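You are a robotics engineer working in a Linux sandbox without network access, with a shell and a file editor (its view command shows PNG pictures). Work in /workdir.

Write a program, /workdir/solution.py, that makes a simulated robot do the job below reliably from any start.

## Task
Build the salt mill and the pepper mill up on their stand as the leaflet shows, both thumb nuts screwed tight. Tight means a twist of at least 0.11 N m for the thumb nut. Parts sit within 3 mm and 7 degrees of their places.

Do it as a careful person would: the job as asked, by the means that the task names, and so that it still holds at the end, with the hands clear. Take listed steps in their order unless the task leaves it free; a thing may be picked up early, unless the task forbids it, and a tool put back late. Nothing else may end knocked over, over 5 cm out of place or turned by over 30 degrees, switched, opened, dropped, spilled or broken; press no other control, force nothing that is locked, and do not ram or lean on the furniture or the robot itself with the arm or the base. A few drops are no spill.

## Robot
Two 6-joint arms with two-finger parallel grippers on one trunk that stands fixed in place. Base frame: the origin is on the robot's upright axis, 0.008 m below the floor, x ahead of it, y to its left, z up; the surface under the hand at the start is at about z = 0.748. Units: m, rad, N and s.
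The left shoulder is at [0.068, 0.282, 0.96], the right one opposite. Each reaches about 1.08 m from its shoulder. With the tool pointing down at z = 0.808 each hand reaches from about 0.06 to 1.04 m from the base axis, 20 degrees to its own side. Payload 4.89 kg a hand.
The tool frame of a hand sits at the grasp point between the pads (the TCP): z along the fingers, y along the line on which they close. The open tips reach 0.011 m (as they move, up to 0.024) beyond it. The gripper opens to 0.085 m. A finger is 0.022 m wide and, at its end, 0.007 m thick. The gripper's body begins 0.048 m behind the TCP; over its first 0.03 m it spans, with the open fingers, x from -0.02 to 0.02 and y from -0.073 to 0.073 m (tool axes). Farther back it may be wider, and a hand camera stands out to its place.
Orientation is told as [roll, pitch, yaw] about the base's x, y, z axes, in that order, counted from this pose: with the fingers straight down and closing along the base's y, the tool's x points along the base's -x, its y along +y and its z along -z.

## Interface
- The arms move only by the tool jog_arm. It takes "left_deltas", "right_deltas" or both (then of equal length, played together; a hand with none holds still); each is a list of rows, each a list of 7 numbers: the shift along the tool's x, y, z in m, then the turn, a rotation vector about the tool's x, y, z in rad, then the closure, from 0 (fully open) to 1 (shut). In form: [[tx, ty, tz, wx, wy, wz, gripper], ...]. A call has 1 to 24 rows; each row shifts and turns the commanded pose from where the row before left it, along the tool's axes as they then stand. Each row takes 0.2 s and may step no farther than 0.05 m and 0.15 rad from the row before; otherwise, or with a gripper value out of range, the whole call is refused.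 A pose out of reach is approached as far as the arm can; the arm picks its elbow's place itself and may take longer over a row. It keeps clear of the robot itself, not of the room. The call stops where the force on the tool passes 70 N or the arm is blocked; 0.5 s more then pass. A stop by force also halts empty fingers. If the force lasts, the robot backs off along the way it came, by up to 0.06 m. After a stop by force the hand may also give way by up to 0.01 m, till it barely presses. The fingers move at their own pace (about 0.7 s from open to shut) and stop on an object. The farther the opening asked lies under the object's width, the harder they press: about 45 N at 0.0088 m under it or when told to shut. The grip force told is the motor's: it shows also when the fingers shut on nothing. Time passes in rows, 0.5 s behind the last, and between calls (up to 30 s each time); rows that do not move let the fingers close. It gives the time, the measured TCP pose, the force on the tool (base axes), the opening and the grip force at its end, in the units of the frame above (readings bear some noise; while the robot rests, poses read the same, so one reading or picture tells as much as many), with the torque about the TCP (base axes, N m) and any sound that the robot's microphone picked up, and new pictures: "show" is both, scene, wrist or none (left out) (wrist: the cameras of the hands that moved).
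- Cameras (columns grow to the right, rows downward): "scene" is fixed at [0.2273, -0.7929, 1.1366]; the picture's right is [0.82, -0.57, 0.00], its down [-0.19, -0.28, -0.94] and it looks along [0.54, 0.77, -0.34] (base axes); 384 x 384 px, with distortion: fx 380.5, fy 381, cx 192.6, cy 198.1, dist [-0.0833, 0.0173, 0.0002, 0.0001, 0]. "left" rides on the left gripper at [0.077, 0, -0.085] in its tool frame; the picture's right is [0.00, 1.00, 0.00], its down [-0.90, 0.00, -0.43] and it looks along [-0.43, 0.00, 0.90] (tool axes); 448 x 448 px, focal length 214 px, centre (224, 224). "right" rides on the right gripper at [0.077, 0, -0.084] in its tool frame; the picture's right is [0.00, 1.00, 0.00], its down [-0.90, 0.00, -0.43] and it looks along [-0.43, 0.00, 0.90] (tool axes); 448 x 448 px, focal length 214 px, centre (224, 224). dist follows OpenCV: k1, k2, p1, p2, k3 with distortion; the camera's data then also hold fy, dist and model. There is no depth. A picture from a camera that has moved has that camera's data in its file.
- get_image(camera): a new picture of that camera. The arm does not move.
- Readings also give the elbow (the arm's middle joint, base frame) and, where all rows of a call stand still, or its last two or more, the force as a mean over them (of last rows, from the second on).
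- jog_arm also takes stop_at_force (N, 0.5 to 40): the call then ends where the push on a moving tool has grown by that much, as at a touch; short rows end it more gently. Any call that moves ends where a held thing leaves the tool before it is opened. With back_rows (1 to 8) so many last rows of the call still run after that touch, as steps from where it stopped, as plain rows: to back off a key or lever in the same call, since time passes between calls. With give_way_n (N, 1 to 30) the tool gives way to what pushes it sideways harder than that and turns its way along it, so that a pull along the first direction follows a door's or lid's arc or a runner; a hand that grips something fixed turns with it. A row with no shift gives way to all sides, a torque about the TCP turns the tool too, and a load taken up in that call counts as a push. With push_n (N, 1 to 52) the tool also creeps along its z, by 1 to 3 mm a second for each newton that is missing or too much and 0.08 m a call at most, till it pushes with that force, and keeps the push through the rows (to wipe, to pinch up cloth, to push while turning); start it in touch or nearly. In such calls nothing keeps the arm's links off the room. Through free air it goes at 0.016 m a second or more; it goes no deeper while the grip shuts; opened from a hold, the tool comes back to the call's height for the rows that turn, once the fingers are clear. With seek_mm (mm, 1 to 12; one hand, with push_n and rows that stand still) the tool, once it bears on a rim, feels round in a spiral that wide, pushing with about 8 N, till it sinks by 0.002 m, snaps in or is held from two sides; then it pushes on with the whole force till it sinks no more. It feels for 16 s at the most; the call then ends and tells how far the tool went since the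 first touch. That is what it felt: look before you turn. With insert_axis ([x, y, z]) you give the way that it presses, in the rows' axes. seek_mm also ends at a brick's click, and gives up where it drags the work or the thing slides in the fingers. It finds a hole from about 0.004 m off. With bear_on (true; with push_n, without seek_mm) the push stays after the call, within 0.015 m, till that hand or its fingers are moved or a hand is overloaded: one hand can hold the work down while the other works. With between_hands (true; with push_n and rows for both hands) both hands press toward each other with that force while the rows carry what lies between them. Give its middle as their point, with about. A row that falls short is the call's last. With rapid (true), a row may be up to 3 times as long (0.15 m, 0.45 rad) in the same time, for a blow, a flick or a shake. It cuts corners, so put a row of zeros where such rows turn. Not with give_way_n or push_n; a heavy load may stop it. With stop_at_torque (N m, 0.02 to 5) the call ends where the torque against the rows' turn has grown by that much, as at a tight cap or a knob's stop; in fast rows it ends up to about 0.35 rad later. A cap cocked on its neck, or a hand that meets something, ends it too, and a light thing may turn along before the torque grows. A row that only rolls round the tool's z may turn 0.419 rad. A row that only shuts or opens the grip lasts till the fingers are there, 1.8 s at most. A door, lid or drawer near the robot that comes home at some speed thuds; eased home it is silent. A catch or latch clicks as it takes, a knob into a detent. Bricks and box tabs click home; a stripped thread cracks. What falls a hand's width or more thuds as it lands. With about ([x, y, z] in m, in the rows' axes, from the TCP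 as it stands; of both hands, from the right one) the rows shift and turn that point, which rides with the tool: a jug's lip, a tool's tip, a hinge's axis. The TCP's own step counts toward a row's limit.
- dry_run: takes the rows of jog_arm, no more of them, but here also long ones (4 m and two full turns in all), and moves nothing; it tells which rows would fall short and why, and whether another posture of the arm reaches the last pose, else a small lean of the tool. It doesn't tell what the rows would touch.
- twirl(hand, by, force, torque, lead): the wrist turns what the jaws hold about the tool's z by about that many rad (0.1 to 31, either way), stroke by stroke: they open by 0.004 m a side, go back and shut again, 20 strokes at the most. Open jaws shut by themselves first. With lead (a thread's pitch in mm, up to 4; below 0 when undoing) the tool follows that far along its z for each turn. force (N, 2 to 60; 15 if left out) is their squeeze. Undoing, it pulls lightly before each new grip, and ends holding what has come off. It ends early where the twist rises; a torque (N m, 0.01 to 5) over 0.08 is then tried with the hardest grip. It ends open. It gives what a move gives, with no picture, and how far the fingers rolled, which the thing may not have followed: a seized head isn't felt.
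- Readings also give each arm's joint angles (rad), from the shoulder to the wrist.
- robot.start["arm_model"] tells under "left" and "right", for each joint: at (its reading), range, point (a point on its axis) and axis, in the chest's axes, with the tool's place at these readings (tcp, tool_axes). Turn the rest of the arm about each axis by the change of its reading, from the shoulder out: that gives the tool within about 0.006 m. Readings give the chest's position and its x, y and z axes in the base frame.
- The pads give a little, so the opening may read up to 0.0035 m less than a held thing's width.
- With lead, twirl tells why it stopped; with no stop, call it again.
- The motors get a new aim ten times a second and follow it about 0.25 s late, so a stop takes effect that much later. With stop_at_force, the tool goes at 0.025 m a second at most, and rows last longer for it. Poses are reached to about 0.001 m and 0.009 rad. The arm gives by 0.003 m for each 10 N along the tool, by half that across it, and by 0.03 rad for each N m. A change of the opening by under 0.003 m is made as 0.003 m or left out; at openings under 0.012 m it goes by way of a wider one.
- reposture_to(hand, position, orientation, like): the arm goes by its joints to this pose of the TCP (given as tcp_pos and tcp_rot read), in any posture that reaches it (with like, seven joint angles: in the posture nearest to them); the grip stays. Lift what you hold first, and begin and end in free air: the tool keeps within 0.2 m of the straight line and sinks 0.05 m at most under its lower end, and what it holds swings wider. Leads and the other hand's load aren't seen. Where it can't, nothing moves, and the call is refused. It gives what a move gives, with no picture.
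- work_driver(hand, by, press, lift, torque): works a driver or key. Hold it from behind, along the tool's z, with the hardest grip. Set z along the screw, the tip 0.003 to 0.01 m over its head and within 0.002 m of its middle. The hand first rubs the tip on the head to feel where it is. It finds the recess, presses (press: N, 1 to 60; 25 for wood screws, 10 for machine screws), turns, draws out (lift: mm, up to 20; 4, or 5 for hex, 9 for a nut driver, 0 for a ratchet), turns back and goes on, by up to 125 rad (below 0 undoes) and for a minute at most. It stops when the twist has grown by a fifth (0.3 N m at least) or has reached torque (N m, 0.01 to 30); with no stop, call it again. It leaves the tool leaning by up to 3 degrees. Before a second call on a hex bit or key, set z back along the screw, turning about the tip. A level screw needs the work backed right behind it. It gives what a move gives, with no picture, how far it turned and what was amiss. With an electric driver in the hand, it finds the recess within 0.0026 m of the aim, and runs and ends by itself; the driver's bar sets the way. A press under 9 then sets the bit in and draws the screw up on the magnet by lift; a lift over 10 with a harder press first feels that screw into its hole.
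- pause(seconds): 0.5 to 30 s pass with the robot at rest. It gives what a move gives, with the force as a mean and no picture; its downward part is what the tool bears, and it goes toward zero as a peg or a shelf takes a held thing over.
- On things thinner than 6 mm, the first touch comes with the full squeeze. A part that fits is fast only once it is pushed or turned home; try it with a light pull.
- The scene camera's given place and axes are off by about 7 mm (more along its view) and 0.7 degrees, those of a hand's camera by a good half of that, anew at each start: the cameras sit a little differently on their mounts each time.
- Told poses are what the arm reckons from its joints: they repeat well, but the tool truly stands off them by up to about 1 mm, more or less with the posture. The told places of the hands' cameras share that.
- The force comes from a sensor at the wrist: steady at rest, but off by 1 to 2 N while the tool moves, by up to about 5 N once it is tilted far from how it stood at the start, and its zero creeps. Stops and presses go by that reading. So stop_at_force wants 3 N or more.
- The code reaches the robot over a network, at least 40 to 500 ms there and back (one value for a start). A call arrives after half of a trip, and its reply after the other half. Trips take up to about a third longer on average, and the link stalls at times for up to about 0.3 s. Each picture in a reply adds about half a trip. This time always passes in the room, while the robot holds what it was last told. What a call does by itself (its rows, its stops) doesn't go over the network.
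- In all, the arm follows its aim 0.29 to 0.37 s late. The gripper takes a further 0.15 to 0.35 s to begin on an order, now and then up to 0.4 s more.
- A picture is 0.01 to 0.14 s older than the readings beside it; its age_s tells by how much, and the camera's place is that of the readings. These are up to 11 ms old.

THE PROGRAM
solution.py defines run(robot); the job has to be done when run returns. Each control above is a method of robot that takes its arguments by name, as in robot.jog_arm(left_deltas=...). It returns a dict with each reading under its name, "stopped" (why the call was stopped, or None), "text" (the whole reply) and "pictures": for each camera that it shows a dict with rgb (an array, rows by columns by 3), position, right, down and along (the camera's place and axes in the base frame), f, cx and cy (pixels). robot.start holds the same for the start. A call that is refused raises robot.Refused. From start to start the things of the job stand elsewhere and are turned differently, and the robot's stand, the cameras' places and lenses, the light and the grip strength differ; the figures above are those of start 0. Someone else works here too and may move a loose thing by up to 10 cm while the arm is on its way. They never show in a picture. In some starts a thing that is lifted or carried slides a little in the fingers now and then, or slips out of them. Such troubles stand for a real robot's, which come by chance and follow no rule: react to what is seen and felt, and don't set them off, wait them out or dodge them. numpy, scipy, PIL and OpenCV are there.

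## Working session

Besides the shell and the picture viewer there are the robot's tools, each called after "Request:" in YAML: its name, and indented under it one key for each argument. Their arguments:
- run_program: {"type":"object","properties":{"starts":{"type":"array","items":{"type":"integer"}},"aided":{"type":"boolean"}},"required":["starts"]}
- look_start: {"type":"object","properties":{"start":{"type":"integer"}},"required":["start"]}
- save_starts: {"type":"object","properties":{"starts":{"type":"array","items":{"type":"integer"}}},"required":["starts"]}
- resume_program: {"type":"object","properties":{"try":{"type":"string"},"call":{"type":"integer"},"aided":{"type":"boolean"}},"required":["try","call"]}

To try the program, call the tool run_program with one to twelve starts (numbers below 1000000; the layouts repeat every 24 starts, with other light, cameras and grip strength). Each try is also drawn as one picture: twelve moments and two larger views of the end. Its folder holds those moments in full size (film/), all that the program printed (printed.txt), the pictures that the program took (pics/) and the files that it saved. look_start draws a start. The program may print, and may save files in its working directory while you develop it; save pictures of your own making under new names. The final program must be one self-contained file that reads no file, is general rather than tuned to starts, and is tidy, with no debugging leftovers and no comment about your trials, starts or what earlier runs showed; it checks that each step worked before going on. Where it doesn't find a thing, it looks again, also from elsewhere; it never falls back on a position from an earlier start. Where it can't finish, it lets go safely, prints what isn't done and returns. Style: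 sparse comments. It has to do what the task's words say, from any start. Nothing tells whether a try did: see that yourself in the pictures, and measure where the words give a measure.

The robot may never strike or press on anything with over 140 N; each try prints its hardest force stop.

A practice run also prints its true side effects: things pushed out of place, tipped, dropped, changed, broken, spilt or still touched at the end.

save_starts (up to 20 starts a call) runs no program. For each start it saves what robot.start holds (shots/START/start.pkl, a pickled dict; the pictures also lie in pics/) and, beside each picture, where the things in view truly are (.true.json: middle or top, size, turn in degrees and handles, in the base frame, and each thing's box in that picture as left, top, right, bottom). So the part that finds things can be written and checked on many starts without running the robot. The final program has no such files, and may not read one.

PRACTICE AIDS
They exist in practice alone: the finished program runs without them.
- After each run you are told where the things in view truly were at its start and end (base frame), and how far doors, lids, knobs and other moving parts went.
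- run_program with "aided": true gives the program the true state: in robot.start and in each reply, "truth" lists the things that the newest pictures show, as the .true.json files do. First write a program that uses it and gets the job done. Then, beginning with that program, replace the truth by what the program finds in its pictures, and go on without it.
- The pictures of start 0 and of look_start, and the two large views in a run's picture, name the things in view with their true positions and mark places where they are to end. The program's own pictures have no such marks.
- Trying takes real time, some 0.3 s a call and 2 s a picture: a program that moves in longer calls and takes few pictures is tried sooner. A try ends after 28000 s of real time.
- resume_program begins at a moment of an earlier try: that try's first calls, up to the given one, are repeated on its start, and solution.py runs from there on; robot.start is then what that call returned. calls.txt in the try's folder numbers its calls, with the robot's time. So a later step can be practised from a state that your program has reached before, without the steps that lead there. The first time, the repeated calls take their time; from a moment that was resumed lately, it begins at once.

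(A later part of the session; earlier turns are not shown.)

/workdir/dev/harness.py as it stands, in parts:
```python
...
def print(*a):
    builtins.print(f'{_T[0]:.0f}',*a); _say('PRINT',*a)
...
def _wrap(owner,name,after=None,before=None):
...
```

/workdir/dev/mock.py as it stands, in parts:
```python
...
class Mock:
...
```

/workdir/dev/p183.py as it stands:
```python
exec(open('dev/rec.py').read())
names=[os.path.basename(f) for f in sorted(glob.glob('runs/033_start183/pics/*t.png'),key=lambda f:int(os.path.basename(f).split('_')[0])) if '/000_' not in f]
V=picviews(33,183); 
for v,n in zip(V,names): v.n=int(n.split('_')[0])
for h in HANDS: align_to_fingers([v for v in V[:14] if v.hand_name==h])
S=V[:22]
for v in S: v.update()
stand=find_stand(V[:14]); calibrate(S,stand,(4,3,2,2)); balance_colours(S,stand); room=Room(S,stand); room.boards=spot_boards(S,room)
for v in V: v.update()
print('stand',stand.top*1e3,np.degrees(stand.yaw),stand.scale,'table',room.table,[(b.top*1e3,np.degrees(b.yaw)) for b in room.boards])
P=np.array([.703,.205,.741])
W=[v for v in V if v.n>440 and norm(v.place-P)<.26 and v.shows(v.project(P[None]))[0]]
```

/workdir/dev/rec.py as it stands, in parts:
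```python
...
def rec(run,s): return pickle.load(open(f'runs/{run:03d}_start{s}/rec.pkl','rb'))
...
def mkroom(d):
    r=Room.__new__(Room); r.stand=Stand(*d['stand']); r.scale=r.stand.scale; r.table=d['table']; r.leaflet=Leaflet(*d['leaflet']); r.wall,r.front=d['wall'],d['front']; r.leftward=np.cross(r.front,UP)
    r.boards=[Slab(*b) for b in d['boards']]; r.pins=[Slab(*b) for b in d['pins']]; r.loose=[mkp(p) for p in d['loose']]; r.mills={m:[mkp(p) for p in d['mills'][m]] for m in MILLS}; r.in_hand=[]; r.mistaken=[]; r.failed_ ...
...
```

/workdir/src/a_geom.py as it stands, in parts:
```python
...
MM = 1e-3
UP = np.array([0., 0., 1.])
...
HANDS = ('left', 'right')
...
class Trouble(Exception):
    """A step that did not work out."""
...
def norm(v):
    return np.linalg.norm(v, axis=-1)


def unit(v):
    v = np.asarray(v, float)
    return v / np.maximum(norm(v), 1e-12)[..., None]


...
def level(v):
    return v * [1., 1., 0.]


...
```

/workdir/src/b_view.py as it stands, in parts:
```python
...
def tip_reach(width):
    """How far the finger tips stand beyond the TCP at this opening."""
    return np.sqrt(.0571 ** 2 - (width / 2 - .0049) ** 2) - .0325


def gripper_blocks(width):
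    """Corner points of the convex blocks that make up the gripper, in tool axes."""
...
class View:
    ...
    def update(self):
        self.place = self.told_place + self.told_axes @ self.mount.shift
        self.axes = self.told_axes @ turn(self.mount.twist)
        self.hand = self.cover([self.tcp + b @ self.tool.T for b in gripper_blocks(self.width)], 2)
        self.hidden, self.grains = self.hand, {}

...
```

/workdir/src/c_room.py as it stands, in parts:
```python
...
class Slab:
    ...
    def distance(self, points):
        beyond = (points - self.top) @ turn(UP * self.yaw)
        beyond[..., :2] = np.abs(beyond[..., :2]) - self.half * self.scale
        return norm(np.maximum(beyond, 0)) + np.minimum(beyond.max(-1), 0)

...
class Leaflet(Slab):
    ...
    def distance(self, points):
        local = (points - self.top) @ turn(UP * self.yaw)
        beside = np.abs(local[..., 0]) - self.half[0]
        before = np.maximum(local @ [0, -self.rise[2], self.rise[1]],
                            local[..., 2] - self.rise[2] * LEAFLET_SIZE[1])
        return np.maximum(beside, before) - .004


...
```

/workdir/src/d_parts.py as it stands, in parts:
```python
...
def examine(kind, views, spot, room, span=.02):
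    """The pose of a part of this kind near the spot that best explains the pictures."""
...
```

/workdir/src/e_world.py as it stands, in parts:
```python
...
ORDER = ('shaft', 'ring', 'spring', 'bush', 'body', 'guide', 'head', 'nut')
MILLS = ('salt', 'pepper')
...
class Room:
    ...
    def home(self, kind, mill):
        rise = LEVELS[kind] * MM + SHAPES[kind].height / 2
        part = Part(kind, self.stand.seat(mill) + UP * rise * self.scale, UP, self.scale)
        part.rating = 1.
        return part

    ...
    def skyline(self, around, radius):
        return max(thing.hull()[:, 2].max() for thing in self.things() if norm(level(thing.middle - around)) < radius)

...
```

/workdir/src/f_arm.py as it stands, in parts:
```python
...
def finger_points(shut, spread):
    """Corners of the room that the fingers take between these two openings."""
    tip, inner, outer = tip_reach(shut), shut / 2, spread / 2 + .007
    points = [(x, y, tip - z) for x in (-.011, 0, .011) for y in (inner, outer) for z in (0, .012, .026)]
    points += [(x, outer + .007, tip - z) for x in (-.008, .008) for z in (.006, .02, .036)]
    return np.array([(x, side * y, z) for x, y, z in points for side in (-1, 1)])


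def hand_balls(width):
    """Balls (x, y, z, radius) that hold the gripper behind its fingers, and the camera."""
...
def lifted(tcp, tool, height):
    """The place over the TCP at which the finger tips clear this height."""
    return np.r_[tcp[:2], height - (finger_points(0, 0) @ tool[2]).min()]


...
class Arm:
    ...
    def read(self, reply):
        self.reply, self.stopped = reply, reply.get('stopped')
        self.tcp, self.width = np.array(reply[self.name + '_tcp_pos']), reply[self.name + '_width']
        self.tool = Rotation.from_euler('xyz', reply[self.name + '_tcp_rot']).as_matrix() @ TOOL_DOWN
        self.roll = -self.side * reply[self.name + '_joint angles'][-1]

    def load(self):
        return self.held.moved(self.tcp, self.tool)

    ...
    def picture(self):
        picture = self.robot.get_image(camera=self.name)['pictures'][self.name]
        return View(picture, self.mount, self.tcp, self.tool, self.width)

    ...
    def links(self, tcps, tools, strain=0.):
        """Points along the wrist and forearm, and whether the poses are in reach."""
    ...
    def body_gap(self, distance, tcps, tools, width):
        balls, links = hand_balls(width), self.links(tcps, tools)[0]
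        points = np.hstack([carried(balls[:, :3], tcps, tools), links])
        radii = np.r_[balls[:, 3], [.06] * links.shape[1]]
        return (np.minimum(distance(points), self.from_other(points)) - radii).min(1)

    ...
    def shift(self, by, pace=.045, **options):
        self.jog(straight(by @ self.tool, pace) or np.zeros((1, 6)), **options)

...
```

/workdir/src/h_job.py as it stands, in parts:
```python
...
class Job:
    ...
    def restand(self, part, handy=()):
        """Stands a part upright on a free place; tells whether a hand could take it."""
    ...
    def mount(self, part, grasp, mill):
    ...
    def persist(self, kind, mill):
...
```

View /workdir/m.png

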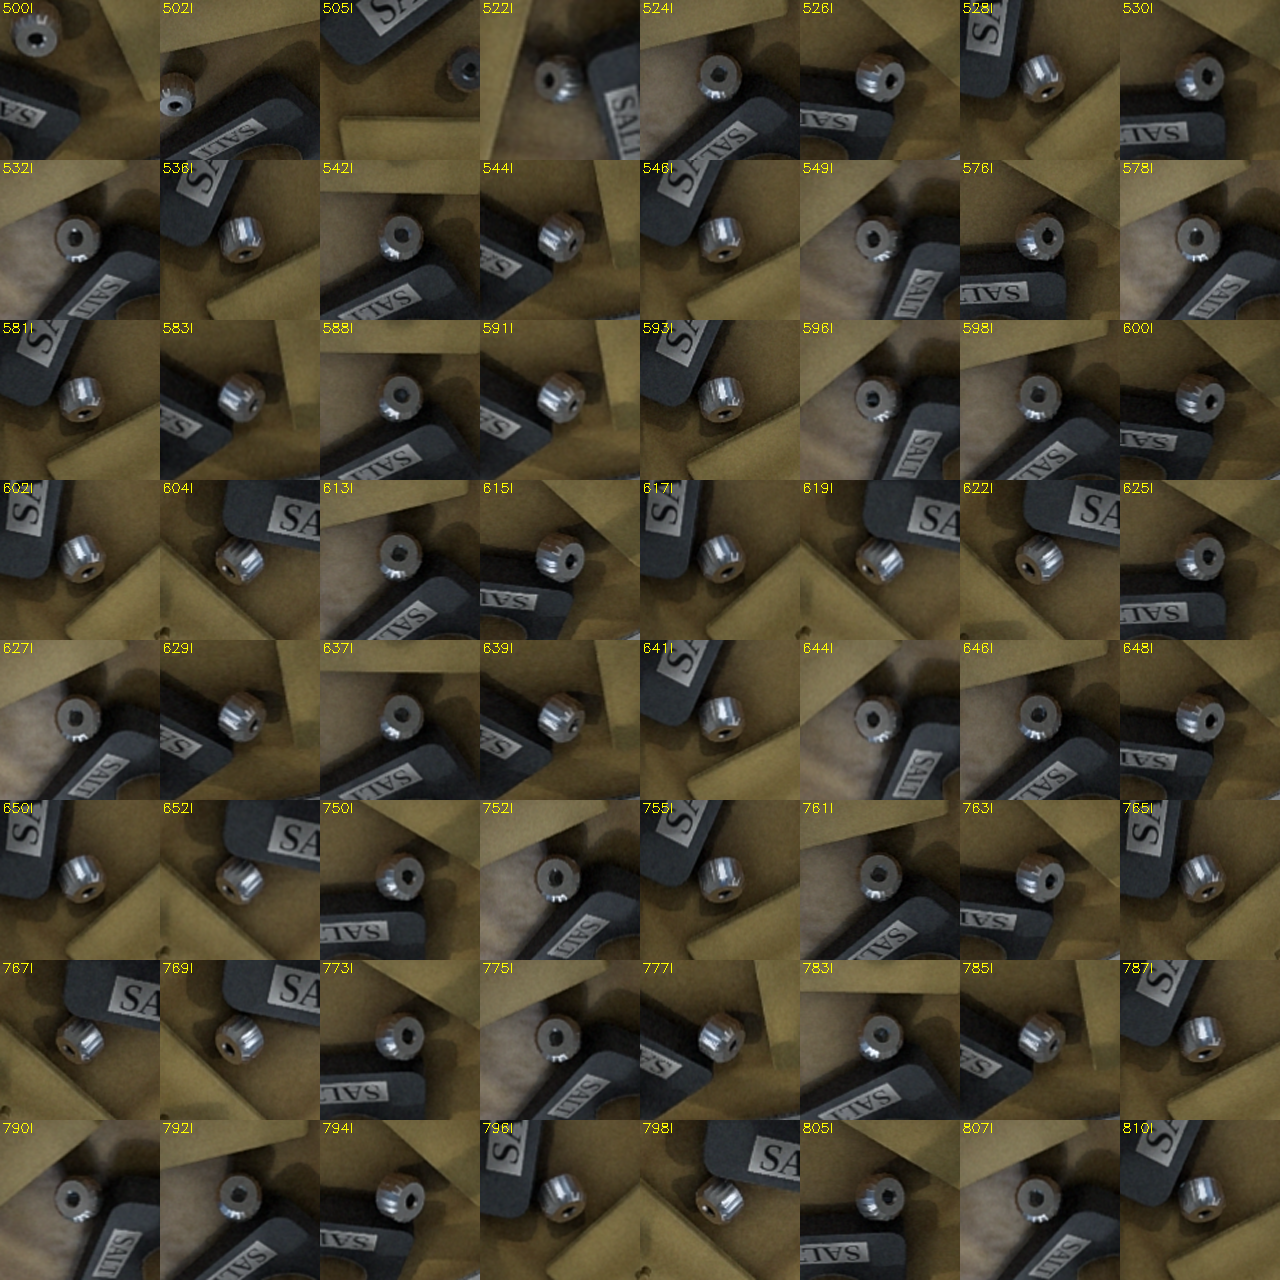

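```bash
cd /workdir && export OMP_NUM_THREADS=1 && sed -n 484,660p runs/033_start183/calls.txt | awk '{printf "%s:%s%s ", $1, $2, ($4=="get_image"?"P":($4=="jog_arm"?"":$4))}'; echo; cat > /tmp/t.py <<'E'
exec(open('dev/p183.py').read())
for v in V:
    if 484<v.n<660: print(v.n,v.hand_name[0],np.round(v.tcp*1e3),'z',v.tool[:,2],'y',v.tool[:,1]) if v.tcp[2]<.83 and norm(level(v.tcp-P))<.06 else None
for a,b in ((500,502),(524,528),(530,536),(542,549),(576,583),(588,596),(598,604),(613,619),(625,629),(637,644)):
    p=examine('nut',[v for v in V if a<=v.n<=b],P if a>510 else np.array([.68,.2,.74]),room); print(a,b,p.middle*1e3,p.axis,round(p.rating,2))
pickle.dump((dict(stand=(stand.top,stand.yaw,stand.scale),table=room.table,leaflet=(room.leaflet.top,room.leaflet.yaw),wall=room.wall,front=room.front,boards=[(b.top,b.yaw,b.half,b.scale) for b in room.boards],pins=[],loose=[(p.kind,p.middle,p.axis,p.scale,p.rating,p.tint,None)],mills={m:[(k,room.home(k,m).middle,UP,room.scale,1.,np.zeros(3),None) for k in ORDER if (k,m)!=('nut','pepper')] for m in MILLS}),[[v for v in V if v.hand_name==h][0].mount.__dict__ for h in HANDS]),open('/tmp/room183.pkl','wb'))
E
python3 /tmp/t.py; ls dev; wc -c dev/resume.py dev/mkres* 2>/dev/null; cat dev/mock2.py
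```

```text
484:906.5 485:906.5P 486:912.5 487:914.0 488:914.0P 489:921.8 490:922.9 491:925.0 492:926.1 493:927.8 494:927.8P 495:931.0 496:931.0P 497:935.8 498:935.9P 499:941.9 500:943.9 501:943.9P 502:948.8 503:948.9P 504:952.4 505:952.4P 506:955.3 507:955.4P 508:957.1 509:957.1P 510:959.5 511:961.0 512:962.5 513:965.7 514:965.7P 515:968.0 516:970.1 517:971.5 518:1037.9twirl 519:1100.2twirl 520:1125.2twirl 521:1126.8 522:1127.9 523:1128.0P 524:1130.7 525:1130.8P 526:1133.5 527:1133.6P 528:1139.5 529:1141.0 530:1141.1P 531:1145.9 532:1146.0P 533:1151.2 534:1153.3 535:1154.4 536:1156.1 537:1156.2P 538:1159.3 539:1159.3P 540:1164.1 541:1164.2P 542:1170.2 543:1172.2 544:1172.2P 545:1174.5 546:1174.5P 547:1177.2 548:1177.3P 549:1182.5 550:1182.6P 551:1186.5 552:1186.6P 553:1194.3 554:1197.9 555:1199.0 556:1200.1 557:1201.2 558:1203.6 559:1204.7 560:1207.8 561:1207.9P 562:1210.6 563:1210.6P 564:1215.9 565:1215.9P 566:1220.1 567:1220.2P 568:1222.0 569:1222.1P 570:1227.9 571:1230.0 572:1230.1P 573:1233.0 574:1233.0P 575:1237.2 576:1237.2P 577:1242.6 578:1243.7 579:1244.8 580:1245.9 581:1247.9 582:1249.0 583:1251.4 584:1251.5P 585:1254.6 586:1254.6P 587:1259.4 588:1259.5P 589:1265.5 590:1267.5 591:1267.5P 592:1269.7 593:1269.8P 594:1272.5 595:1272.6P 596:1277.8 597:1277.8P 598:1281.9 599:1281.9P 600:1284.9 601:1284.9P 602:1286.8 603:1286.8P 604:1291.1 605:1291.2P 606:1294.7 607:1294.7P 608:1299.2 609:1299.2P 610:1302.1 611:1302.2P 612:1305.7 613:1305.7P 614:1308.8 615:1308.8P 616:1312.9 617:1312.9P 618:1316.6 619:1316.6P 620:1318.9 621:1319.0P 622:1321.0 623:1321.1P 624:1323.2 625:1323.3P 626:1325.5 627:1325.6P 628:1328.8 629:1328.9P 630:1331.6 631:1331.6P 632:1336.8 633:1336.8P 634:1339.6 635:1339.6P 636:1345.5 637:1346.7 638:1346.7P 639:1352.7 640:1354.8 641:1358.7 642:1358.8P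 643:1360.6 644:1360.6P 645:1363.3 646:1363.3P 647:1368.4 648:1368.4P 649:1374.1 650:1376.6 651:1376.7P 652:1379.7 653:1379.8P 654:1381.8 655:1381.8P 656:1385.3 657:1385.3P 658:1388.0 659:1388.0P 660:1391.7 
stand [672.4  102.7  749.75] 213.4545929336044 0.9976179804034663 table 0.7295966373019825 [(array([626.51, 338.34, 740.97]), np.float64(88.81369710546545)), (array([ 667.26, -137.65,  740.97]), np.float64(93.82773477082388))]
500 l [675. 197. 817.] z [ 0.34 -0.2  -0.92] y [ 0.5   0.87 -0.  ]
502 l [670. 208. 816.] z [-0.14 -0.54 -0.83] y [ 0.97 -0.26  0.01]
505 l [668. 239. 807.] z [-0. -0. -1.] y [-1.  0.  0.]
524 l [701. 197. 820.] z [-0.1  -0.37 -0.92] y [ 0.97 -0.26 -0.  ]
526 l [698. 211. 819.] z [ 0.4  -0.4  -0.83] y [0.71 0.71 0.  ]
528 l [729. 232. 810.] z [-0. -0. -1.] y [-0.71  0.7   0.  ]
530 l [707. 198. 819.] z [ 0.2  -0.34 -0.92] y [0.87 0.5  0.  ]
532 l [706. 212. 820.] z [-0.29 -0.49 -0.83] y [ 0.87 -0.5  -0.  ]
536 l [721. 238. 810.] z [ 0.  0. -1.] y [-0.87  0.5   0.  ]
542 l [703. 198. 819.] z [ 0.   -0.39 -0.92] y [ 1.  0. -0.]
546 l [722. 238. 809.] z [-0. -0. -1.] y [-0.87  0.49  0.  ]
576 l [707. 198. 820.] z [ 0.2  -0.34 -0.92] y [0.86 0.5  0.  ]
578 l [706. 212. 820.] z [-0.28 -0.49 -0.83] y [ 0.87 -0.5  -0.  ]
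581 l [722. 238. 809.] z [ 0. -0. -1.] y [-0.87  0.5  -0.  ]
588 l [703. 197. 819.] z [ 0.   -0.39 -0.92] y [ 1. -0.  0.]
593 l [721. 238. 810.] z [-0.01 -0.   -1.  ] y [-0.87  0.5   0.  ]
598 l [700. 197. 819.] z [-0.1  -0.37 -0.92] y [ 0.97 -0.26 -0.  ]
600 l [697. 210. 819.] z [ 0.4  -0.4  -0.82] y [ 0.71  0.71 -0.  ]
602 l [729. 231. 809.] z [-0.  0. -1.] y [-0.71  0.7   0.  ]
613 l [700. 197. 819.] z [-0.1  -0.37 -0.92] y [ 0.97 -0.25  0.  ]
615 l [697. 211. 819.] z [ 0.4  -0.4  -0.82] y [0.71 0.71 0.  ]
617 l [730. 232. 809.] z [-0.   -0.01 -1.  ] y [-0.7   0.71 -0.  ]
622 l [677. 232. 810.] z [ 0.  0. -1.] y [-0.71 -0.71 -0.  ]
625 l [706. 198. 819.] z [ 0.19 -0.34 -0.92] y [ 0.86  0.5  -0.  ]
627 l [707. 212. 820.] z [-0.28 -0.49 -0.83] y [ 0.87 -0.5   0.  ]
637 l [702. 197. 819.] z [-0.   -0.39 -0.92] y [ 1. -0. -0.]
641 l [721. 238. 809.] z [ 0. -0. -1.] y [-0.87  0.5  -0.  ]
646 l [700. 197. 820.] z [-0.1  -0.38 -0.92] y [ 0.97 -0.26  0.  ]
648 l [697. 211. 819.] z [ 0.4  -0.39 -0.83] y [0.7  0.71 0.  ]
650 l [729. 232. 809.] z [ 0. -0. -1.] y [-0.71  0.71 -0.  ]
500 502 [668.25 201.11 738.33] [ 0. -0. -1.] 0.97
524 528 [702.19 204.89 740.94] [-0.18 -0.74 -0.64] 1.24
530 536 [702.26 205.24 740.94] [-0.19 -0.74 -0.64] 1.26
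542 549 [702.49 204.94 740.94] [-0.17 -0.75 -0.64] 1.06
576 583 [702.05 205.34 740.94] [-0.19 -0.74 -0.64] 1.15
588 596 [702.32 204.92 740.94] [-0.18 -0.75 -0.64] 1.21
598 604 [702.24 204.9  740.94] [-0.19 -0.74 -0.64] 1.13
613 619 [702.36 204.87 740.94] [-0.18 -0.74 -0.64] 1.08
625 629 [702.08 205.82 740.94] [-0.19 -0.74 -0.64] 1.1
637 644 [702.58 205.28 740.94] [-0.17 -0.75 -0.64] 1.04
a_search.py
a_search2.py
aims.py
b117.py
b117b.py
b97.py
base0.py
boards.py
boards2.py
boards3.py
cal0.py
closeups.py
collect1.py
common.py
e1.py
ed.py
fit_fingers.py
fit_prof.py
force_slide.py
h100.py
h100b.py
harness.py
ln1.py
ln2.py
load.py
m1.py
m2.py
m3.py
mc.py
mech.py
mini.py
mk.sh
mkres.py
mock.py
mock2.py
nb.py
nudge_mc.py
p140.py
p140b.py
p140c.py
p145.py
p161.py
p161b.py
p161c.py
p183.py
plans.py
q.py
rec.py
reg.py
replay.py
resume.py
slips.py
st1.py
st2.py
st22.py
st3.py
sv.py
t_cal.py
t_close.py
t_room.py
t_search.py
tq.py
v3.py
x1.py
x2.py
x3.py
x4.py
x5.py
x6.py
x7.py
x8.py
14567 dev/resume.py
  709 dev/mkres.py
15276 total
# planner-only replay on surveyed rooms of real runs: mock2.py run:start[:kind:tilt] ...
src=open('dev/mock.py').read(); exec(open('dev/rec.py').read()); exec(src[src.index('class Mock'):src.index('for s in map(int')])
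start={k:v for k,v in pickle.load(open('shots/0/start.pkl','rb')).items() if k!='pictures'}
_pd=Job.put_down; _go=Arm.go; _H=[]
def go(a,tcp,tool,height=0.,inward=0.): _H.append(max(height,tcp[2],a.tcp[2])); _go(a,tcp,tool,height,inward)
def pd(j,a,*x):
    p=a.tcp.copy(); _H.clear(); _pd(j,a,*x); out[-1]+=f'>{norm(level(a.tcp-p))*100:.0f}^{(max(_H)-j.room.table)*100:.0f}'
Job.put_down=pd; Arm.go=go
for a in sys.argv[1:]:
    a=a.split(':'); f=f'data/room{a[0]}_{a[1]}.pk'
    if not os.path.exists(f):
        R=rec(int(a[0]),int(a[1])); d=[r for r in R if r[0]=='fit'][0][4]; V=[mkv(x) for x in [r for r in R if r[0]=='candidates'][0][2]]
        n=Room(V,mkroom(d).stand); d['wall'],d['front']=n.wall,n.front; pickle.dump(d,open(f,'wb')); del R,V
    room=mkroom(pickle.load(open(f,'rb'))); job=Job(Mock(start)); job.room=room; out=[]; t0=time.time(); rng=np.random.default_rng(int(a[1]))
    for p in room.loose:
        p.rating=1
        if len(a)>2 and p.kind==a[2]:
            t=np.radians(float(a[3])); p.axis=heading(rng.uniform(0,6.3))*np.sin(t)+UP*np.cos(t); p.square=None
            S=free_spots(room,job.arms,[p]); p.middle=S[rng.integers(len(S))]+UP*p.shape.rest_height(p.axis)*p.scale
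    align_to_fingers=lambda v:0; T=room.tiles(room.stand.top,.53,.04); n=len(job.scan(T[abs((T-room.stand.top)@room.front)<.3],job.first_look(0)))
    examine=fake; Room.compare=lambda *x:0; Part.rate=lambda p,v:p; Job.feel_square=lambda j,arm,*x:setattr(arm.held,'square',np.array([0,1.,0])); Job.seek=lambda *x:False
    try: job.build()
    except Trouble as e: print('FAIL',e)
    print(':'.join(a),n,round(job.robot.t),round(time.time()-t0),f'side{(room.wall-room.stand.top)@room.leftward:.2f}',' '.join(o for o in out if '>' in o),flush=True)
```

```bash
cd /workdir && export OMP_NUM_THREADS=1 && cat dev/mkres.py dev/mk.sh; sed -n '/^class Mock/,/^for s in map/p' dev/mock.py; cat > /tmp/t.py <<'E'
src=open('dev/mock.py').read(); exec(open('dev/rec.py').read()); exec(src[src.index('class Mock'):src.index('for s in map(int')])
start={k:v for k,v in pickle.load(open('shots/0/start.pkl','rb')).items() if k!='pictures'}
d,M=pickle.load(open('/tmp/room183.pkl','rb')); room=mkroom(d); job=Job(Mock(start)); job.room=room; p=room.loose[0]
def pick(j,part,g):
    tips=g.tcp+finger_points(g.width,g.spread)@g.tool.T
    print(g.arm.name,'lean',g.lean,'tcp',g.tcp*1e3,'z',g.tool[:,2],'y',g.tool[:,1],'spread',round(g.spread*1e3),'merit',round(g.merit,2),'table',round((tips[:,2].min()-room.table)*1e3,1),'stand',round(room.stand.distance(tips).min()*1e3,1),'board',round(room.boards[0].distance(tips).min()*1e3,1))
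    print('   body gap by rise',[round(float(g.arm.body_gap(room.distance,(g.tcp+UP*h)[None],g.tool[None],g.spread)[0])*1e3) for h in np.arange(0,.2,.01)], 'hover',round((lifted(g.tcp,g.tool,room.skyline(part.middle,.01)+.02)-g.tcp)[2]*1e3))
    room.failed_grasps.append(g); raise Trouble()
Job.pick=pick
for i in range(8):
    try: print(job.restand(p))
    except Trouble: pass
E
python3 /tmp/t.py
```

```text
# mkres.py run start call steps : writes dev/resume.py that restores the job's state at a FIT record
exec(open('dev/rec.py').read())
run,s,call,steps=map(int,sys.argv[1:5])
r=[r for r in rec(run,s) if r[0]=='fit' and r[3]==call][0]
src=open('dev/rec.py').read()
open('dev/resume.py','w').write('\n'+src[src.index('def mkp'):src.index('def truths')]+f'''
_S=pickle.loads({pickle.dumps(r)!r})
def _b(j):
    j.room=mkroom(_S[4]); j.done=_S[6]
    for a,m in zip(j.arms,_S[5]): a.mount.__dict__.update(m)
    j.active=max(j.arms,key=lambda a:norm(a.tcp-a.rest))
    for k,m in [(k,m) for k in ORDER for m in MILLS if (k,m) not in j.done][:{steps}]:
        j.persist(k,m); j.done.append((k,m))
Job.build=_b
''')
#!/bin/bash
cat src/*.py "$@" > solution.py; python3 -c "import solution"
class Mock:
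    class Refused(Exception): pass
    def __init__(s,start):
        s.start=start; s.p={h:np.array(start[h+'_tcp_pos']) for h in HANDS}; s.R={h:aimed(0) for h in HANDS}; s.w={h:.0853 for h in HANDS}; s.t=0; s.hold=0
    def jog_arm(s,**k):
        h='left' if 'left_deltas' in k else 'right'; a=job.arms[HANDS.index(h)]; rows=k[h+'_deltas']; assert 0<len(rows)<=24
        for r in rows:
            assert norm(np.array(r[:3]))<=.05 and norm(np.array(r[3:6]))<=.15 and 0<=r[6]<=1,r
            s.p[h]=s.p[h]+s.R[h]@r[:3]; s.R[h]=s.R[h]@turn(r[3:6]); s.t+=max(.2,norm(np.array(r[:3]))/.025*('stop_at_force' in k))
            if not a.reaches(s.p[h][None],s.R[h][None])[0]: 
                e=a.links(s.p[h][None],s.R[h][None])[0][0,3]-a.shoulder; s.bad=getattr(s,'bad',set())|{(round(float(norm(e)),2),round(float(a.rolls(s.p[h],s.R[h])))//3)}
        s.w[h]=.0853*(1-r[6]) if r[6]<1 else s.hold; s.t+=.9
        return {h+'_tcp_pos':s.p[h],h+'_tcp_rot':Rotation.from_matrix(s.R[h]@TOOL_DOWN).as_euler('xyz'),h+'_width':s.w[h],h+'_joint angles':[-a.side*a.rolls(s.p[h],s.R[h])],'stopped':None}
def pic(a):
    ax=a.tool@np.array([[0,1,0],[-.9,0,-.43],[-.43,0,.9]]).T
    return View(dict(rgb=np.zeros((448,448,3),np.uint8),f=213.5,cx=224,cy=224,position=a.tcp+a.tool@LENS,right=ax[:,0],down=ax[:,1],along=ax[:,2]),a.mount,a.tcp,a.tool,a.width)
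Arm.picture=pic
_ex=examine; _pick=Job.pick
def pick(j,p,g): p.handled=1; j.robot.hold=g.width; out.append(f"{p.kind[:3]}{'' if p.upright else round(np.degrees(np.arccos(p.axis[2])))}{g.arm.name[0].upper()}{g.lean:g}"); _pick(j,p,g)
Job.pick=pick; Job.tighten=lambda j,a:None; Job.survey=lambda j,o:None; Job.check_hold=lambda *a:0; _fd=Arm.feel_down; Arm.feel_down=lambda a,st:_fd(a,st[:-1]+[(st[-1][0]+.004*(len(st)-1),.002)]) or len(st)>1; _rate=Part.rate
def fake(kind,views,spot,room,*a):
    p=min([p for p in room.loose if p.kind==kind],key=lambda p:norm(p.middle-spot)); q=Part(kind,p.middle,p.axis,p.scale); q.tint=p.tint; q.rating=1
    if getattr(p,'handled',0):
        q.axis=UP if q.axis[2]>.8 else unit(level(q.axis)); q.middle[2]=room.table+q.shape.rest_height(q.axis)*q.scale
    return q
for s in map(int,sys.argv[1:]):
left lean 2.4 tcp [707.57 210.41 764.23] z [-0.2  -0.1  -0.97] y [ 0.98 -0.05 -0.2 ] spread 38 merit -1.06 table 4.6 stand 1.0 board 8.3
   body gap by rise [4, 6, 11, 18, 23, 29, 36, 41, 41, 41, 43, 46, 51, 57, 63, 69, 75, 82, 89, 97] hover 35
left lean 2.0 tcp [699.36 211.05 766.59] z [ 0.28  0.19 -0.94] y [ 0.9  -0.38  0.2 ] spread 38 merit -1.72 table 6.0 stand 1.4 board 0.7
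   body gap by rise [3, 3, 3, 5, 10, 10, 14, 17, 19, 23, 28, 35, 41, 46, 53, 60, 68, 77, 86, 95] hover 34
left lean -2.55 tcp [700.63 213.68 765.78] z [ 0.08 -0.32 -0.95] y [-0.9   0.38 -0.2 ] spread 38 merit -1.95 table 5.3 stand 0.5 board 0.8
   body gap by rise [25, 29, 34, 35, 35, 35, 35, 35, 36, 39, 44, 49, 56, 61, 67, 74, 81, 89, 97, 106] hover 35
left lean 2.4 tcp [707.57 210.41 764.23] z [-0.2  -0.1  -0.97] y [ 0.98 -0.05 -0.2 ] spread 38 merit -2.56 table 4.6 stand 1.0 board 8.3
   body gap by rise [4, 6, 11, 18, 23, 29, 36, 41, 41, 41, 43, 46, 51, 57, 63, 69, 75, 82, 89, 97] hover 35
left lean 2.0 tcp [699.36 211.05 766.59] z [ 0.28  0.19 -0.94] y [ 0.9  -0.38  0.2 ] spread 38 merit -3.22 table 6.0 stand 1.4 board 0.7
   body gap by rise [3, 3, 3, 5, 10, 10, 14, 17, 19, 23, 28, 35, 41, 46, 53, 60, 68, 77, 86, 95] hover 34
left lean -2.55 tcp [700.63 213.68 765.78] z [ 0.08 -0.32 -0.95] y [-0.9   0.38 -0.2 ] spread 38 merit -3.45 table 5.3 stand 0.5 board 0.8
   body gap by rise [25, 29, 34, 35, 35, 35, 35, 35, 36, 39, 44, 49, 56, 61, 67, 74, 81, 89, 97, 106] hover 35
left lean 2.4 tcp [707.57 210.41 764.23] z [-0.2  -0.1  -0.97] y [ 0.98 -0.05 -0.2 ] spread 38 merit -4.06 table 4.6 stand 1.0 board 8.3
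   body gap by rise [4, 6, 11, 18, 23, 29, 36, 41, 41, 41, 43, 46, 51, 57, 63, 69, 75, 82, 89, 97] hover 35
left lean 2.0 tcp [699.36 211.05 766.59] z [ 0.28  0.19 -0.94] y [ 0.9  -0.38  0.2 ] spread 38 merit -4.72 table 6.0 stand 1.4 board 0.7
   body gap by rise [3, 3, 3, 5, 10, 10, 14, 17, 19, 23, 28, 35, 41, 46, 53, 60, 68, 77, 86, 95] hover 34
```

```bash
cd /workdir && export OMP_NUM_THREADS=1 && cat > dev/mkres183.py <<'E'
exec(open('dev/rec.py').read())
d,M=pickle.load(open('/tmp/room183.pkl','rb'))
r=(0,0,0,0,d,M,[(k,m) for k in ORDER for m in MILLS][:-1])
src=open('dev/rec.py').read()
open('dev/resume.py','w').write('\n'+src[src.index('def mkp'):src.index('def truths')]+f'''
_S=pickle.loads({pickle.dumps(r)!r})
def _b(j):
    j.room=mkroom(_S[4]); j.done=_S[6]
    for a,m in zip(j.arms,_S[5]): a.mount.__dict__.update(m)
    j.active=max(j.arms,key=lambda a:norm(a.tcp-a.rest))
    j.persist('nut','pepper'); j.done.append(('nut','pepper'))
Job.build=_b
''')
E
python3 dev/mkres183.py; cp /tmp/room183.pkl data/
cat > dev/touch.py <<'E'

_N=[0]
def _touch(r,a,h,*x):
    if a.stopped and not a.held:
        print('touch',round(r*1e3,1),'tcp',a.tcp*1e3,'z',a.tool[:,2]*100,'y',a.tool[:,1]*100,'w',round(a.width*1e3,1),a.reply[a.name+'_wrist_force'],a.reply[a.name+'_torque'],a.stopped)
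        cv2.imwrite(f'touch{_N[0]}.png',a.picture().rgb[:,:,::-1]); _N[0]+=1
        if _N[0]>=3: a.shift(UP*.04); raise KeyError
_wrap(Arm,'lower',_touch)
E
dev/mk.sh dev/harness.py dev/resume.py dev/touch.py
```

```text
(no output)
```

Request:
resume_program:
  try: "033_start183"
  call: 523

```text
start 183: the program ran to its end; ended at 1242 s after 56 calls; force stops 0; side effects: none; picture: runs/034_start183/film.png
truly, at the start (base frame, m): slate mill stand middle [0.673, 0.102, 0.743], turned -146.0 degrees; white burr shaft middle [0.704, 0.328, 0.808], turned -91.0 degrees; white burr ring middle [0.662, -0.127, 0.751], turned -86.0 degrees; coil spring middle [0.74, 0.404, 0.752], turned -20.0 degrees; red bush middle [0.554, 0.242, 0.747], turned -67.0 degrees; pale mill body middle [0.524, 0.428, 0.783], turned 107.0 degrees; black shaft guide middle [0.792, 0.37, 0.737], turned 163.0 degrees; pale mill head middle [0.652, -0.061, 0.758], turned 111.0 degrees; grey burr shaft middle [0.742, -0.124, 0.808], turned -86.0 degrees; grey burr ring middle [0.58, 0.318, 0.751], turned -95.0 degrees; coil spring middle [0.607, -0.158, 0.752], turned -54.0 degrees; red bush middle [0.651, -0.279, 0.735], turned 173.0 degrees; dark mill body middle [0.828, -0.256, 0.753], turned 61.0 degrees; black shaft guide middle [0.57, -0.053, 0.748], turned -130.0 degrees; dark mill head middle [0.619, 0.529, 0.747], turned 113.0 degrees; thumb nut middle [0.669, 0.2, 0.739], turned -142.0 degrees
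truly, at the end (base frame, m): slate mill stand middle [0.673, 0.102, 0.743], turned -147.0 degrees; white burr ring middle [0.715, 0.129, 0.757], turned -65.0 degrees; pale mill body middle [0.714, 0.129, 0.793], turned 77.0 degrees; pale mill head middle [0.714, 0.129, 0.852], turned 140.0 degrees; dark mill body middle [0.632, 0.076, 0.793], turned 119.0 degrees; dark mill head middle [0.632, 0.075, 0.852], turned 68.0 degrees; thumb nut middle [0.703, 0.205, 0.741], turned -131.0 degrees; thumb nut middle [0.714, 0.129, 0.877], turned -9.0 degrees; left mill board middle [0.628, 0.339, 0.74], turned -91.0 degrees; mill leaflet middle [0.919, 0.115, 0.863], turned -82.0 degrees; right mill board middle [0.667, -0.138, 0.74], turned -86.0 degrees
1152 touch 11.6 tcp [708.  210.6 775.8] z [-20.9  -9.3 -97.3] y [ 97.3 -11.5 -19.8] w 37.1 [0.2, -0.4, -0.4] [0.06, 0.05, 0.0] stopped in row 2 (left hand): the force on the tool changed by as much as was asked; the commanded pose now lies on the row's line, as far along as the tool got
1153 pepper nut: the fingers met something on their way to the nut
1199 touch 3.2 tcp [699.8 211.3 770.6] z [ 28.7  17.1 -94.3] y [ 89.2 -40.6  19.8] w 37.1 [1.1, 0.1, 1.3] [-0.04, 0.18, 0.01] stopped in row 3 (left hand): the force on the tool changed by as much as was asked; the commanded pose now lies on the row's line, as far along as the tool got
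1200 pepper nut: the fingers met something on their way to the nut
1241 touch 11.3 tcp [707.7 210.9 775.5] z [-20.7 -10.2 -97.3] y [ 97.7  -7.6 -20. ] w 37.4 [-0.6, -0.3, 1.2] [0.06, 0.04, -0.05] stopped in row 2 (left hand): the force on the tool changed by as much as was asked; the commanded pose now lies on the row's line, as far along as the tool got
1242 pend(('nut','pepper'))
    ~~~~~~~~~^^^^^^^^^^^^^^^^
  File "solution.py", line 1958, in persist
    if self.fit(kind, mill):
       ~~~~~~~~^^^^^^^^^^^^
  File "solution.py", line 2024, in g
    r=f(*a,**k)
  File "solution.py", line 1906, in fit
    elif not self.restand(part, self.handy_spots(part, mill)):
             ~~~~~~~~~~~~^^^^^^^^^^^^^^^^^^^^^^^^^^^^^^^^^^^^
  File "solution.py", line 1753, in restand
    self.pick(part, grasp)
    ~~~~~~~~~^^^^^^^^^^^^^
  File "solution.py", line 2024, in g
    r=f(*a,**k)
  File "solution.py", line 1692, in pick
    if arm.lower(grasp.tcp[2], .02, 5) > .002:
       ~~~~~~~~~^^^^^^^^^^^^^^^^^^^^^^
  File "solution.py", line 2025, in g
    if after: after(r,*a,**k)
              ~~~~~^^^^^^^^^^
  File "solution.py", line 2108, in _touch
    if _N[0]>=3: a.shift(UP*.04); raise KeyError
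                                  ^^^^^^^^^^^^^^
KeyError
```

```bash
cd /workdir && dev/mk.sh && python3 - <<'E'
import cv2,numpy as np
T=[cv2.resize((255*(cv2.imread(f'runs/034_start183/touch{i}.png')[160:340,134:314]/255.)**.55).astype(np.uint8),(500,500),interpolation=cv2.INTER_CUBIC) for i in range(3)]
cv2.imwrite('m.png',np.hstack(T))
E
export OMP_NUM_THREADS=1; cat > /tmp/t.py <<'E'
exec(open('dev/rec.py').read())
d,M=pickle.load(open('/tmp/room183.pkl','rb')); room=mkroom(d); p=room.loose[0]
for tcp,z,y in (([708,210.6,775.8],[-20.9,-9.3,-97.3],[97.3,-11.5,-19.8]),([699.8,211.3,770.6],[28.7,17.1,-94.3],[89.2,-40.6,19.8])):
    z,y=unit(z),unit(y); tool=np.array([np.cross(y,z),y,z]).T; tcp=np.array(tcp)*MM
    B=np.vstack(gripper_blocks(.0371)); B=tcp+B@tool.T
    hb=hand_balls(.0371); H=tcp+hb[:,:3]@tool.T
    a=Arm.__new__(Arm); a.side=1; a.shoulder=np.array([.06,.42,.96]); L=a.links(tcp[None],tool[None])[0][0]
    for n,t in [('stand',room.stand),('board',room.boards[0]),('leaflet',room.leaflet),('nut',p)]+[(q.kind,q) for q in room.mills['salt'][4:]]:
        print(n,'blocks',round(t.distance(B).min()*1e3,1),'balls',round((t.distance(H)-hb[:,3]).min()*1e3,1),hb[(t.distance(H)-hb[:,3]).argmin()]*1e3,'links',round((t.distance(L)-.06).min()*1e3), 'in tool',(getattr(t,'middle',tcp)-tcp)@tool*1e3)
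E
python3 /tmp/t.py; grep -h "touch\|pick" runs/034_start183/log.txt | cut -c1-120; grep -c "fingers met" runs/0{21,22,23,24,27,28,30,31,32,33}*/printed.txt | grep -v ":0"
```

```text
stand blocks 2.7 balls 34.5 [-10.    30.55 -23.06  12.  ] links 237 in tool [0. 0. 0.]
board blocks 13.2 balls 39.0 [ 10.    30.55 -23.06  12.  ] links 231 in tool [0. 0. 0.]
leaflet blocks 60.9 balls 58.1 [ 10.  60. -74.  12.] links 129 in tool [0. 0. 0.]
nut blocks 11.8 balls 39.8 [-10.    30.55 -23.06  12.  ] links 229 in tool [-1.78  2.24 35.56]
body blocks 40.2 balls 28.9 [ -42.    6. -102.   23.] links 169 in tool [-81.31  11.24 -10.43]
guide blocks 51.9 balls 26.0 [ -42.    6. -102.   23.] links 165 in tool [-86.22   2.75 -52.19]
head blocks 45.9 balls 6.3 [ -42.   -6. -102.   23.] links 140 in tool [-88.    -0.32 -67.24]
nut blocks 60.4 balls 16.0 [ -42.   -6. -102.   23.] links 134 in tool [-90.88  -5.31 -91.76]
stand blocks 1.8 balls 33.9 [-10.    30.55 -23.06  12.  ] links 183 in tool [0. 0. 0.]
board blocks 7.8 balls 34.1 [-10.   -42.55 -27.06  12.  ] links 170 in tool [0. 0. 0.]
leaflet blocks 76.3 balls 89.5 [ 10.    42.55 -27.06  12.  ] links 256 in tool [0. 0. 0.]
nut blocks 7.6 balls 33.5 [-10.   -30.55 -23.06  12.  ] links 209 in tool [-12.42  -0.95  27.73]
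body blocks 14.9 balls 9.1 [-10.  60. -74.  12.] links 156 in tool [-62.28  49.75 -31.14]
guide blocks 18.0 balls 9.8 [-10.  60. -74.  12.] links 150 in tool [-50.74  58.24 -71.58]
head blocks 9.9 balls 2.9 [-10.  60. -74.  12.] links 125 in tool [-46.59  61.31 -86.15]
nut blocks 27.3 balls 19.6 [  0.  30. -88.  26.] links 116 in tool [ -39.81   66.3  -109.9 ]
1141   pick left lean 2.4 tilt 0.23 merit -0.98 held [-2.6 -0.  24.2]
1152     touch 11.6 
1152 PRINT touch 11.6 tcp [708.  210.6 775.8] z [-20.9  -9.3 -97.3] y [ 97.3 -11.5 -19.8] w 37.1 [0.2, -0.4, -0.4] [0.06
1185   pick left lean 2.0 tilt 0.35 merit -2.03 held [-12.4   0.   24.5]
1199     touch 3.2 
1199 PRINT touch 3.2 tcp [699.8 211.3 770.6] z [ 28.7  17.1 -94.3] y [ 89.2 -40.6  19.8] w 37.1 [1.1, 0.1, 1.3] [-0.04, 
1232   pick left lean 2.4 tilt 0.23 merit -2.3 held [-2.6 -0.  24.2]
1241     touch 11.3 
1241 PRINT touch 11.3 tcp [707.7 210.9 775.5] z [-20.7 -10.2 -97.3] y [ 97.7  -7.6 -20. ] w 37.4 [-0.6, -0.3, 1.2] [0.06
    self.pick(part, grasp)
  File "solution.py", line 1692, in pick
  File "solution.py", line 2108, in _touch
runs/023_start97/printed.txt:2
runs/024_start115/printed.txt:2
runs/033_start183/printed.txt:8
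```

View /workdir/m.png

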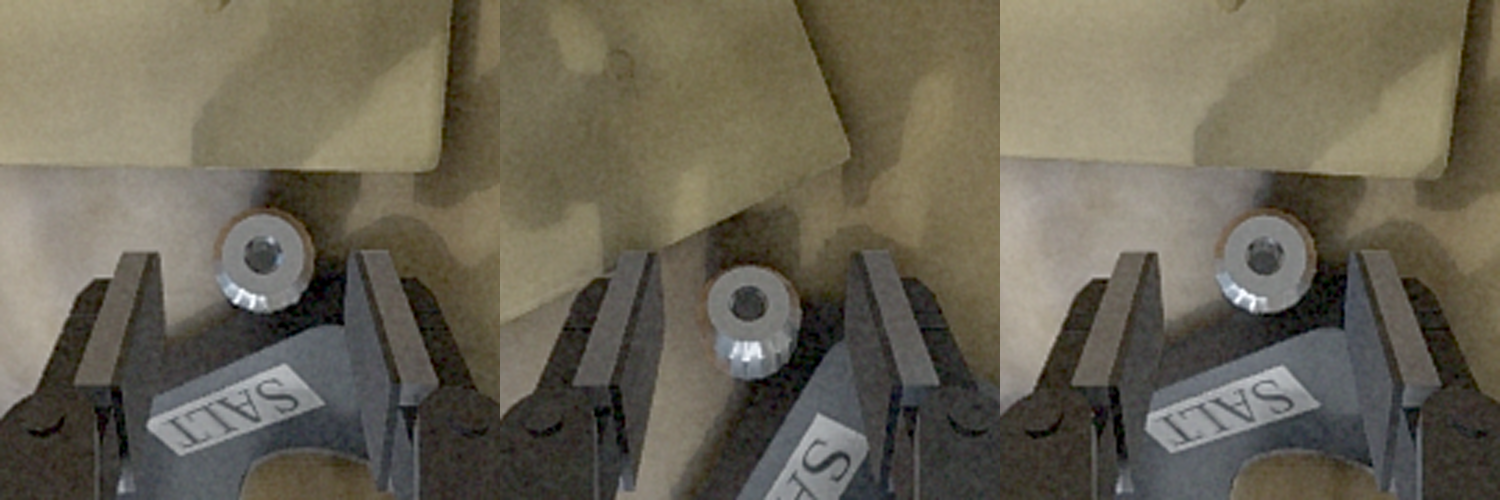

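```bash
cd /workdir && export OMP_NUM_THREADS=1; cat > /tmp/t.py <<'E'
exec(open('dev/rec.py').read())
d,M=pickle.load(open('/tmp/room183.pkl','rb')); room=mkroom(d); p=room.loose[0]
w=.0371; t=tip_reach(w)
D=np.array([(x,s*y,t-z) for x in np.linspace(-.011,.011,23) for y in np.linspace(w/2,w/2+.007,8) for z in np.linspace(0,.036,37) for s in (-1,1)]+[(x,s*y,t-z) for x in np.linspace(-.008,.008,17) for y in np.linspace(w/2+.007,w/2+.014,8) for z in np.linspace(.006,.036,31) for s in (-1,1)])
for tcp,z,y,dz in (([708,210.6,775.8],[-20.9,-9.3,-97.3],[97.3,-11.5,-19.8],11.6),([699.8,211.3,770.6],[28.7,17.1,-94.3],[89.2,-40.6,19.8],3.2),([707.7,210.9,775.5],[-20.7,-10.2,-97.3],[97.7,-7.6,-20],11.3)):
    z,y=unit(z),unit(y); tool=np.array([np.cross(y,z),y,z]).T; tcp=np.array(tcp)*MM
    for h in (0,dz*MM):
        g=room.stand.distance(tcp-UP*h+D@tool.T); print(h,'dense',round(g.min()*1e3,1),D[g.argmin()]*1e3,'sparse',round(room.stand.distance(tcp-UP*h+finger_points(.0217,.0377)@tool.T).min()*1e3,1))
E
python3 /tmp/t.py; grep -n "finger_points" src/*.py | cut -c1-150; sed -n 1,90p src/a_geom.py | grep -n "class\|YAWS" 
```

```text
0 dense 0.3 [-11.    23.55  22.94] sparse 1.4
0.0116 dense -3.7 [-11.    18.55  22.94] sparse 1.1
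0 dense -0.1 [-11.    18.55  22.94] sparse 0.9
0.0032 dense -2.3 [-11.    20.55  22.94] sparse 0.9
0 dense 0.2 [-11.    22.55  22.94] sparse 1.8
0.011300000000000001 dense -3.1 [-11.    18.55  22.94] sparse 1.3
src/f_arm.py:7:def finger_points(shut, spread):
src/f_arm.py:27:    return np.r_[tcp[:2], height - (finger_points(0, 0) @ tool[2]).min()]
src/f_arm.py:105:        tips = finger_points(min(self.width, FULL_OPEN * (1 - self.closure)), width)
src/g_plan.py:56:            tips = carried(finger_points(width, spread), tcps, tools)
src/g_plan.py:83:                     room.distance(carried(finger_points(width, width + .012), tcps, tools), ignore, False).min(1))
src/g_plan.py:132:        tips = finger_points(0, 0) @ tool.T
src/g_plan.py:159:                         & (others(carried(finger_points(0, spread), tcps, tools)).min(1) > .0004))
src/g_plan.py:189:        fall = max(0, .0015 - rest - ((finger_points(width, width) - held.middle) @ tools[0, 2]).min())
13:YAWS = np.arange(24) * np.pi / 12
18:class Trouble(Exception):
22:class Slipped(Trouble):
26:class Missing(Trouble):
30:class Obstructed(Trouble):
34:class Misplaced(Trouble):
```

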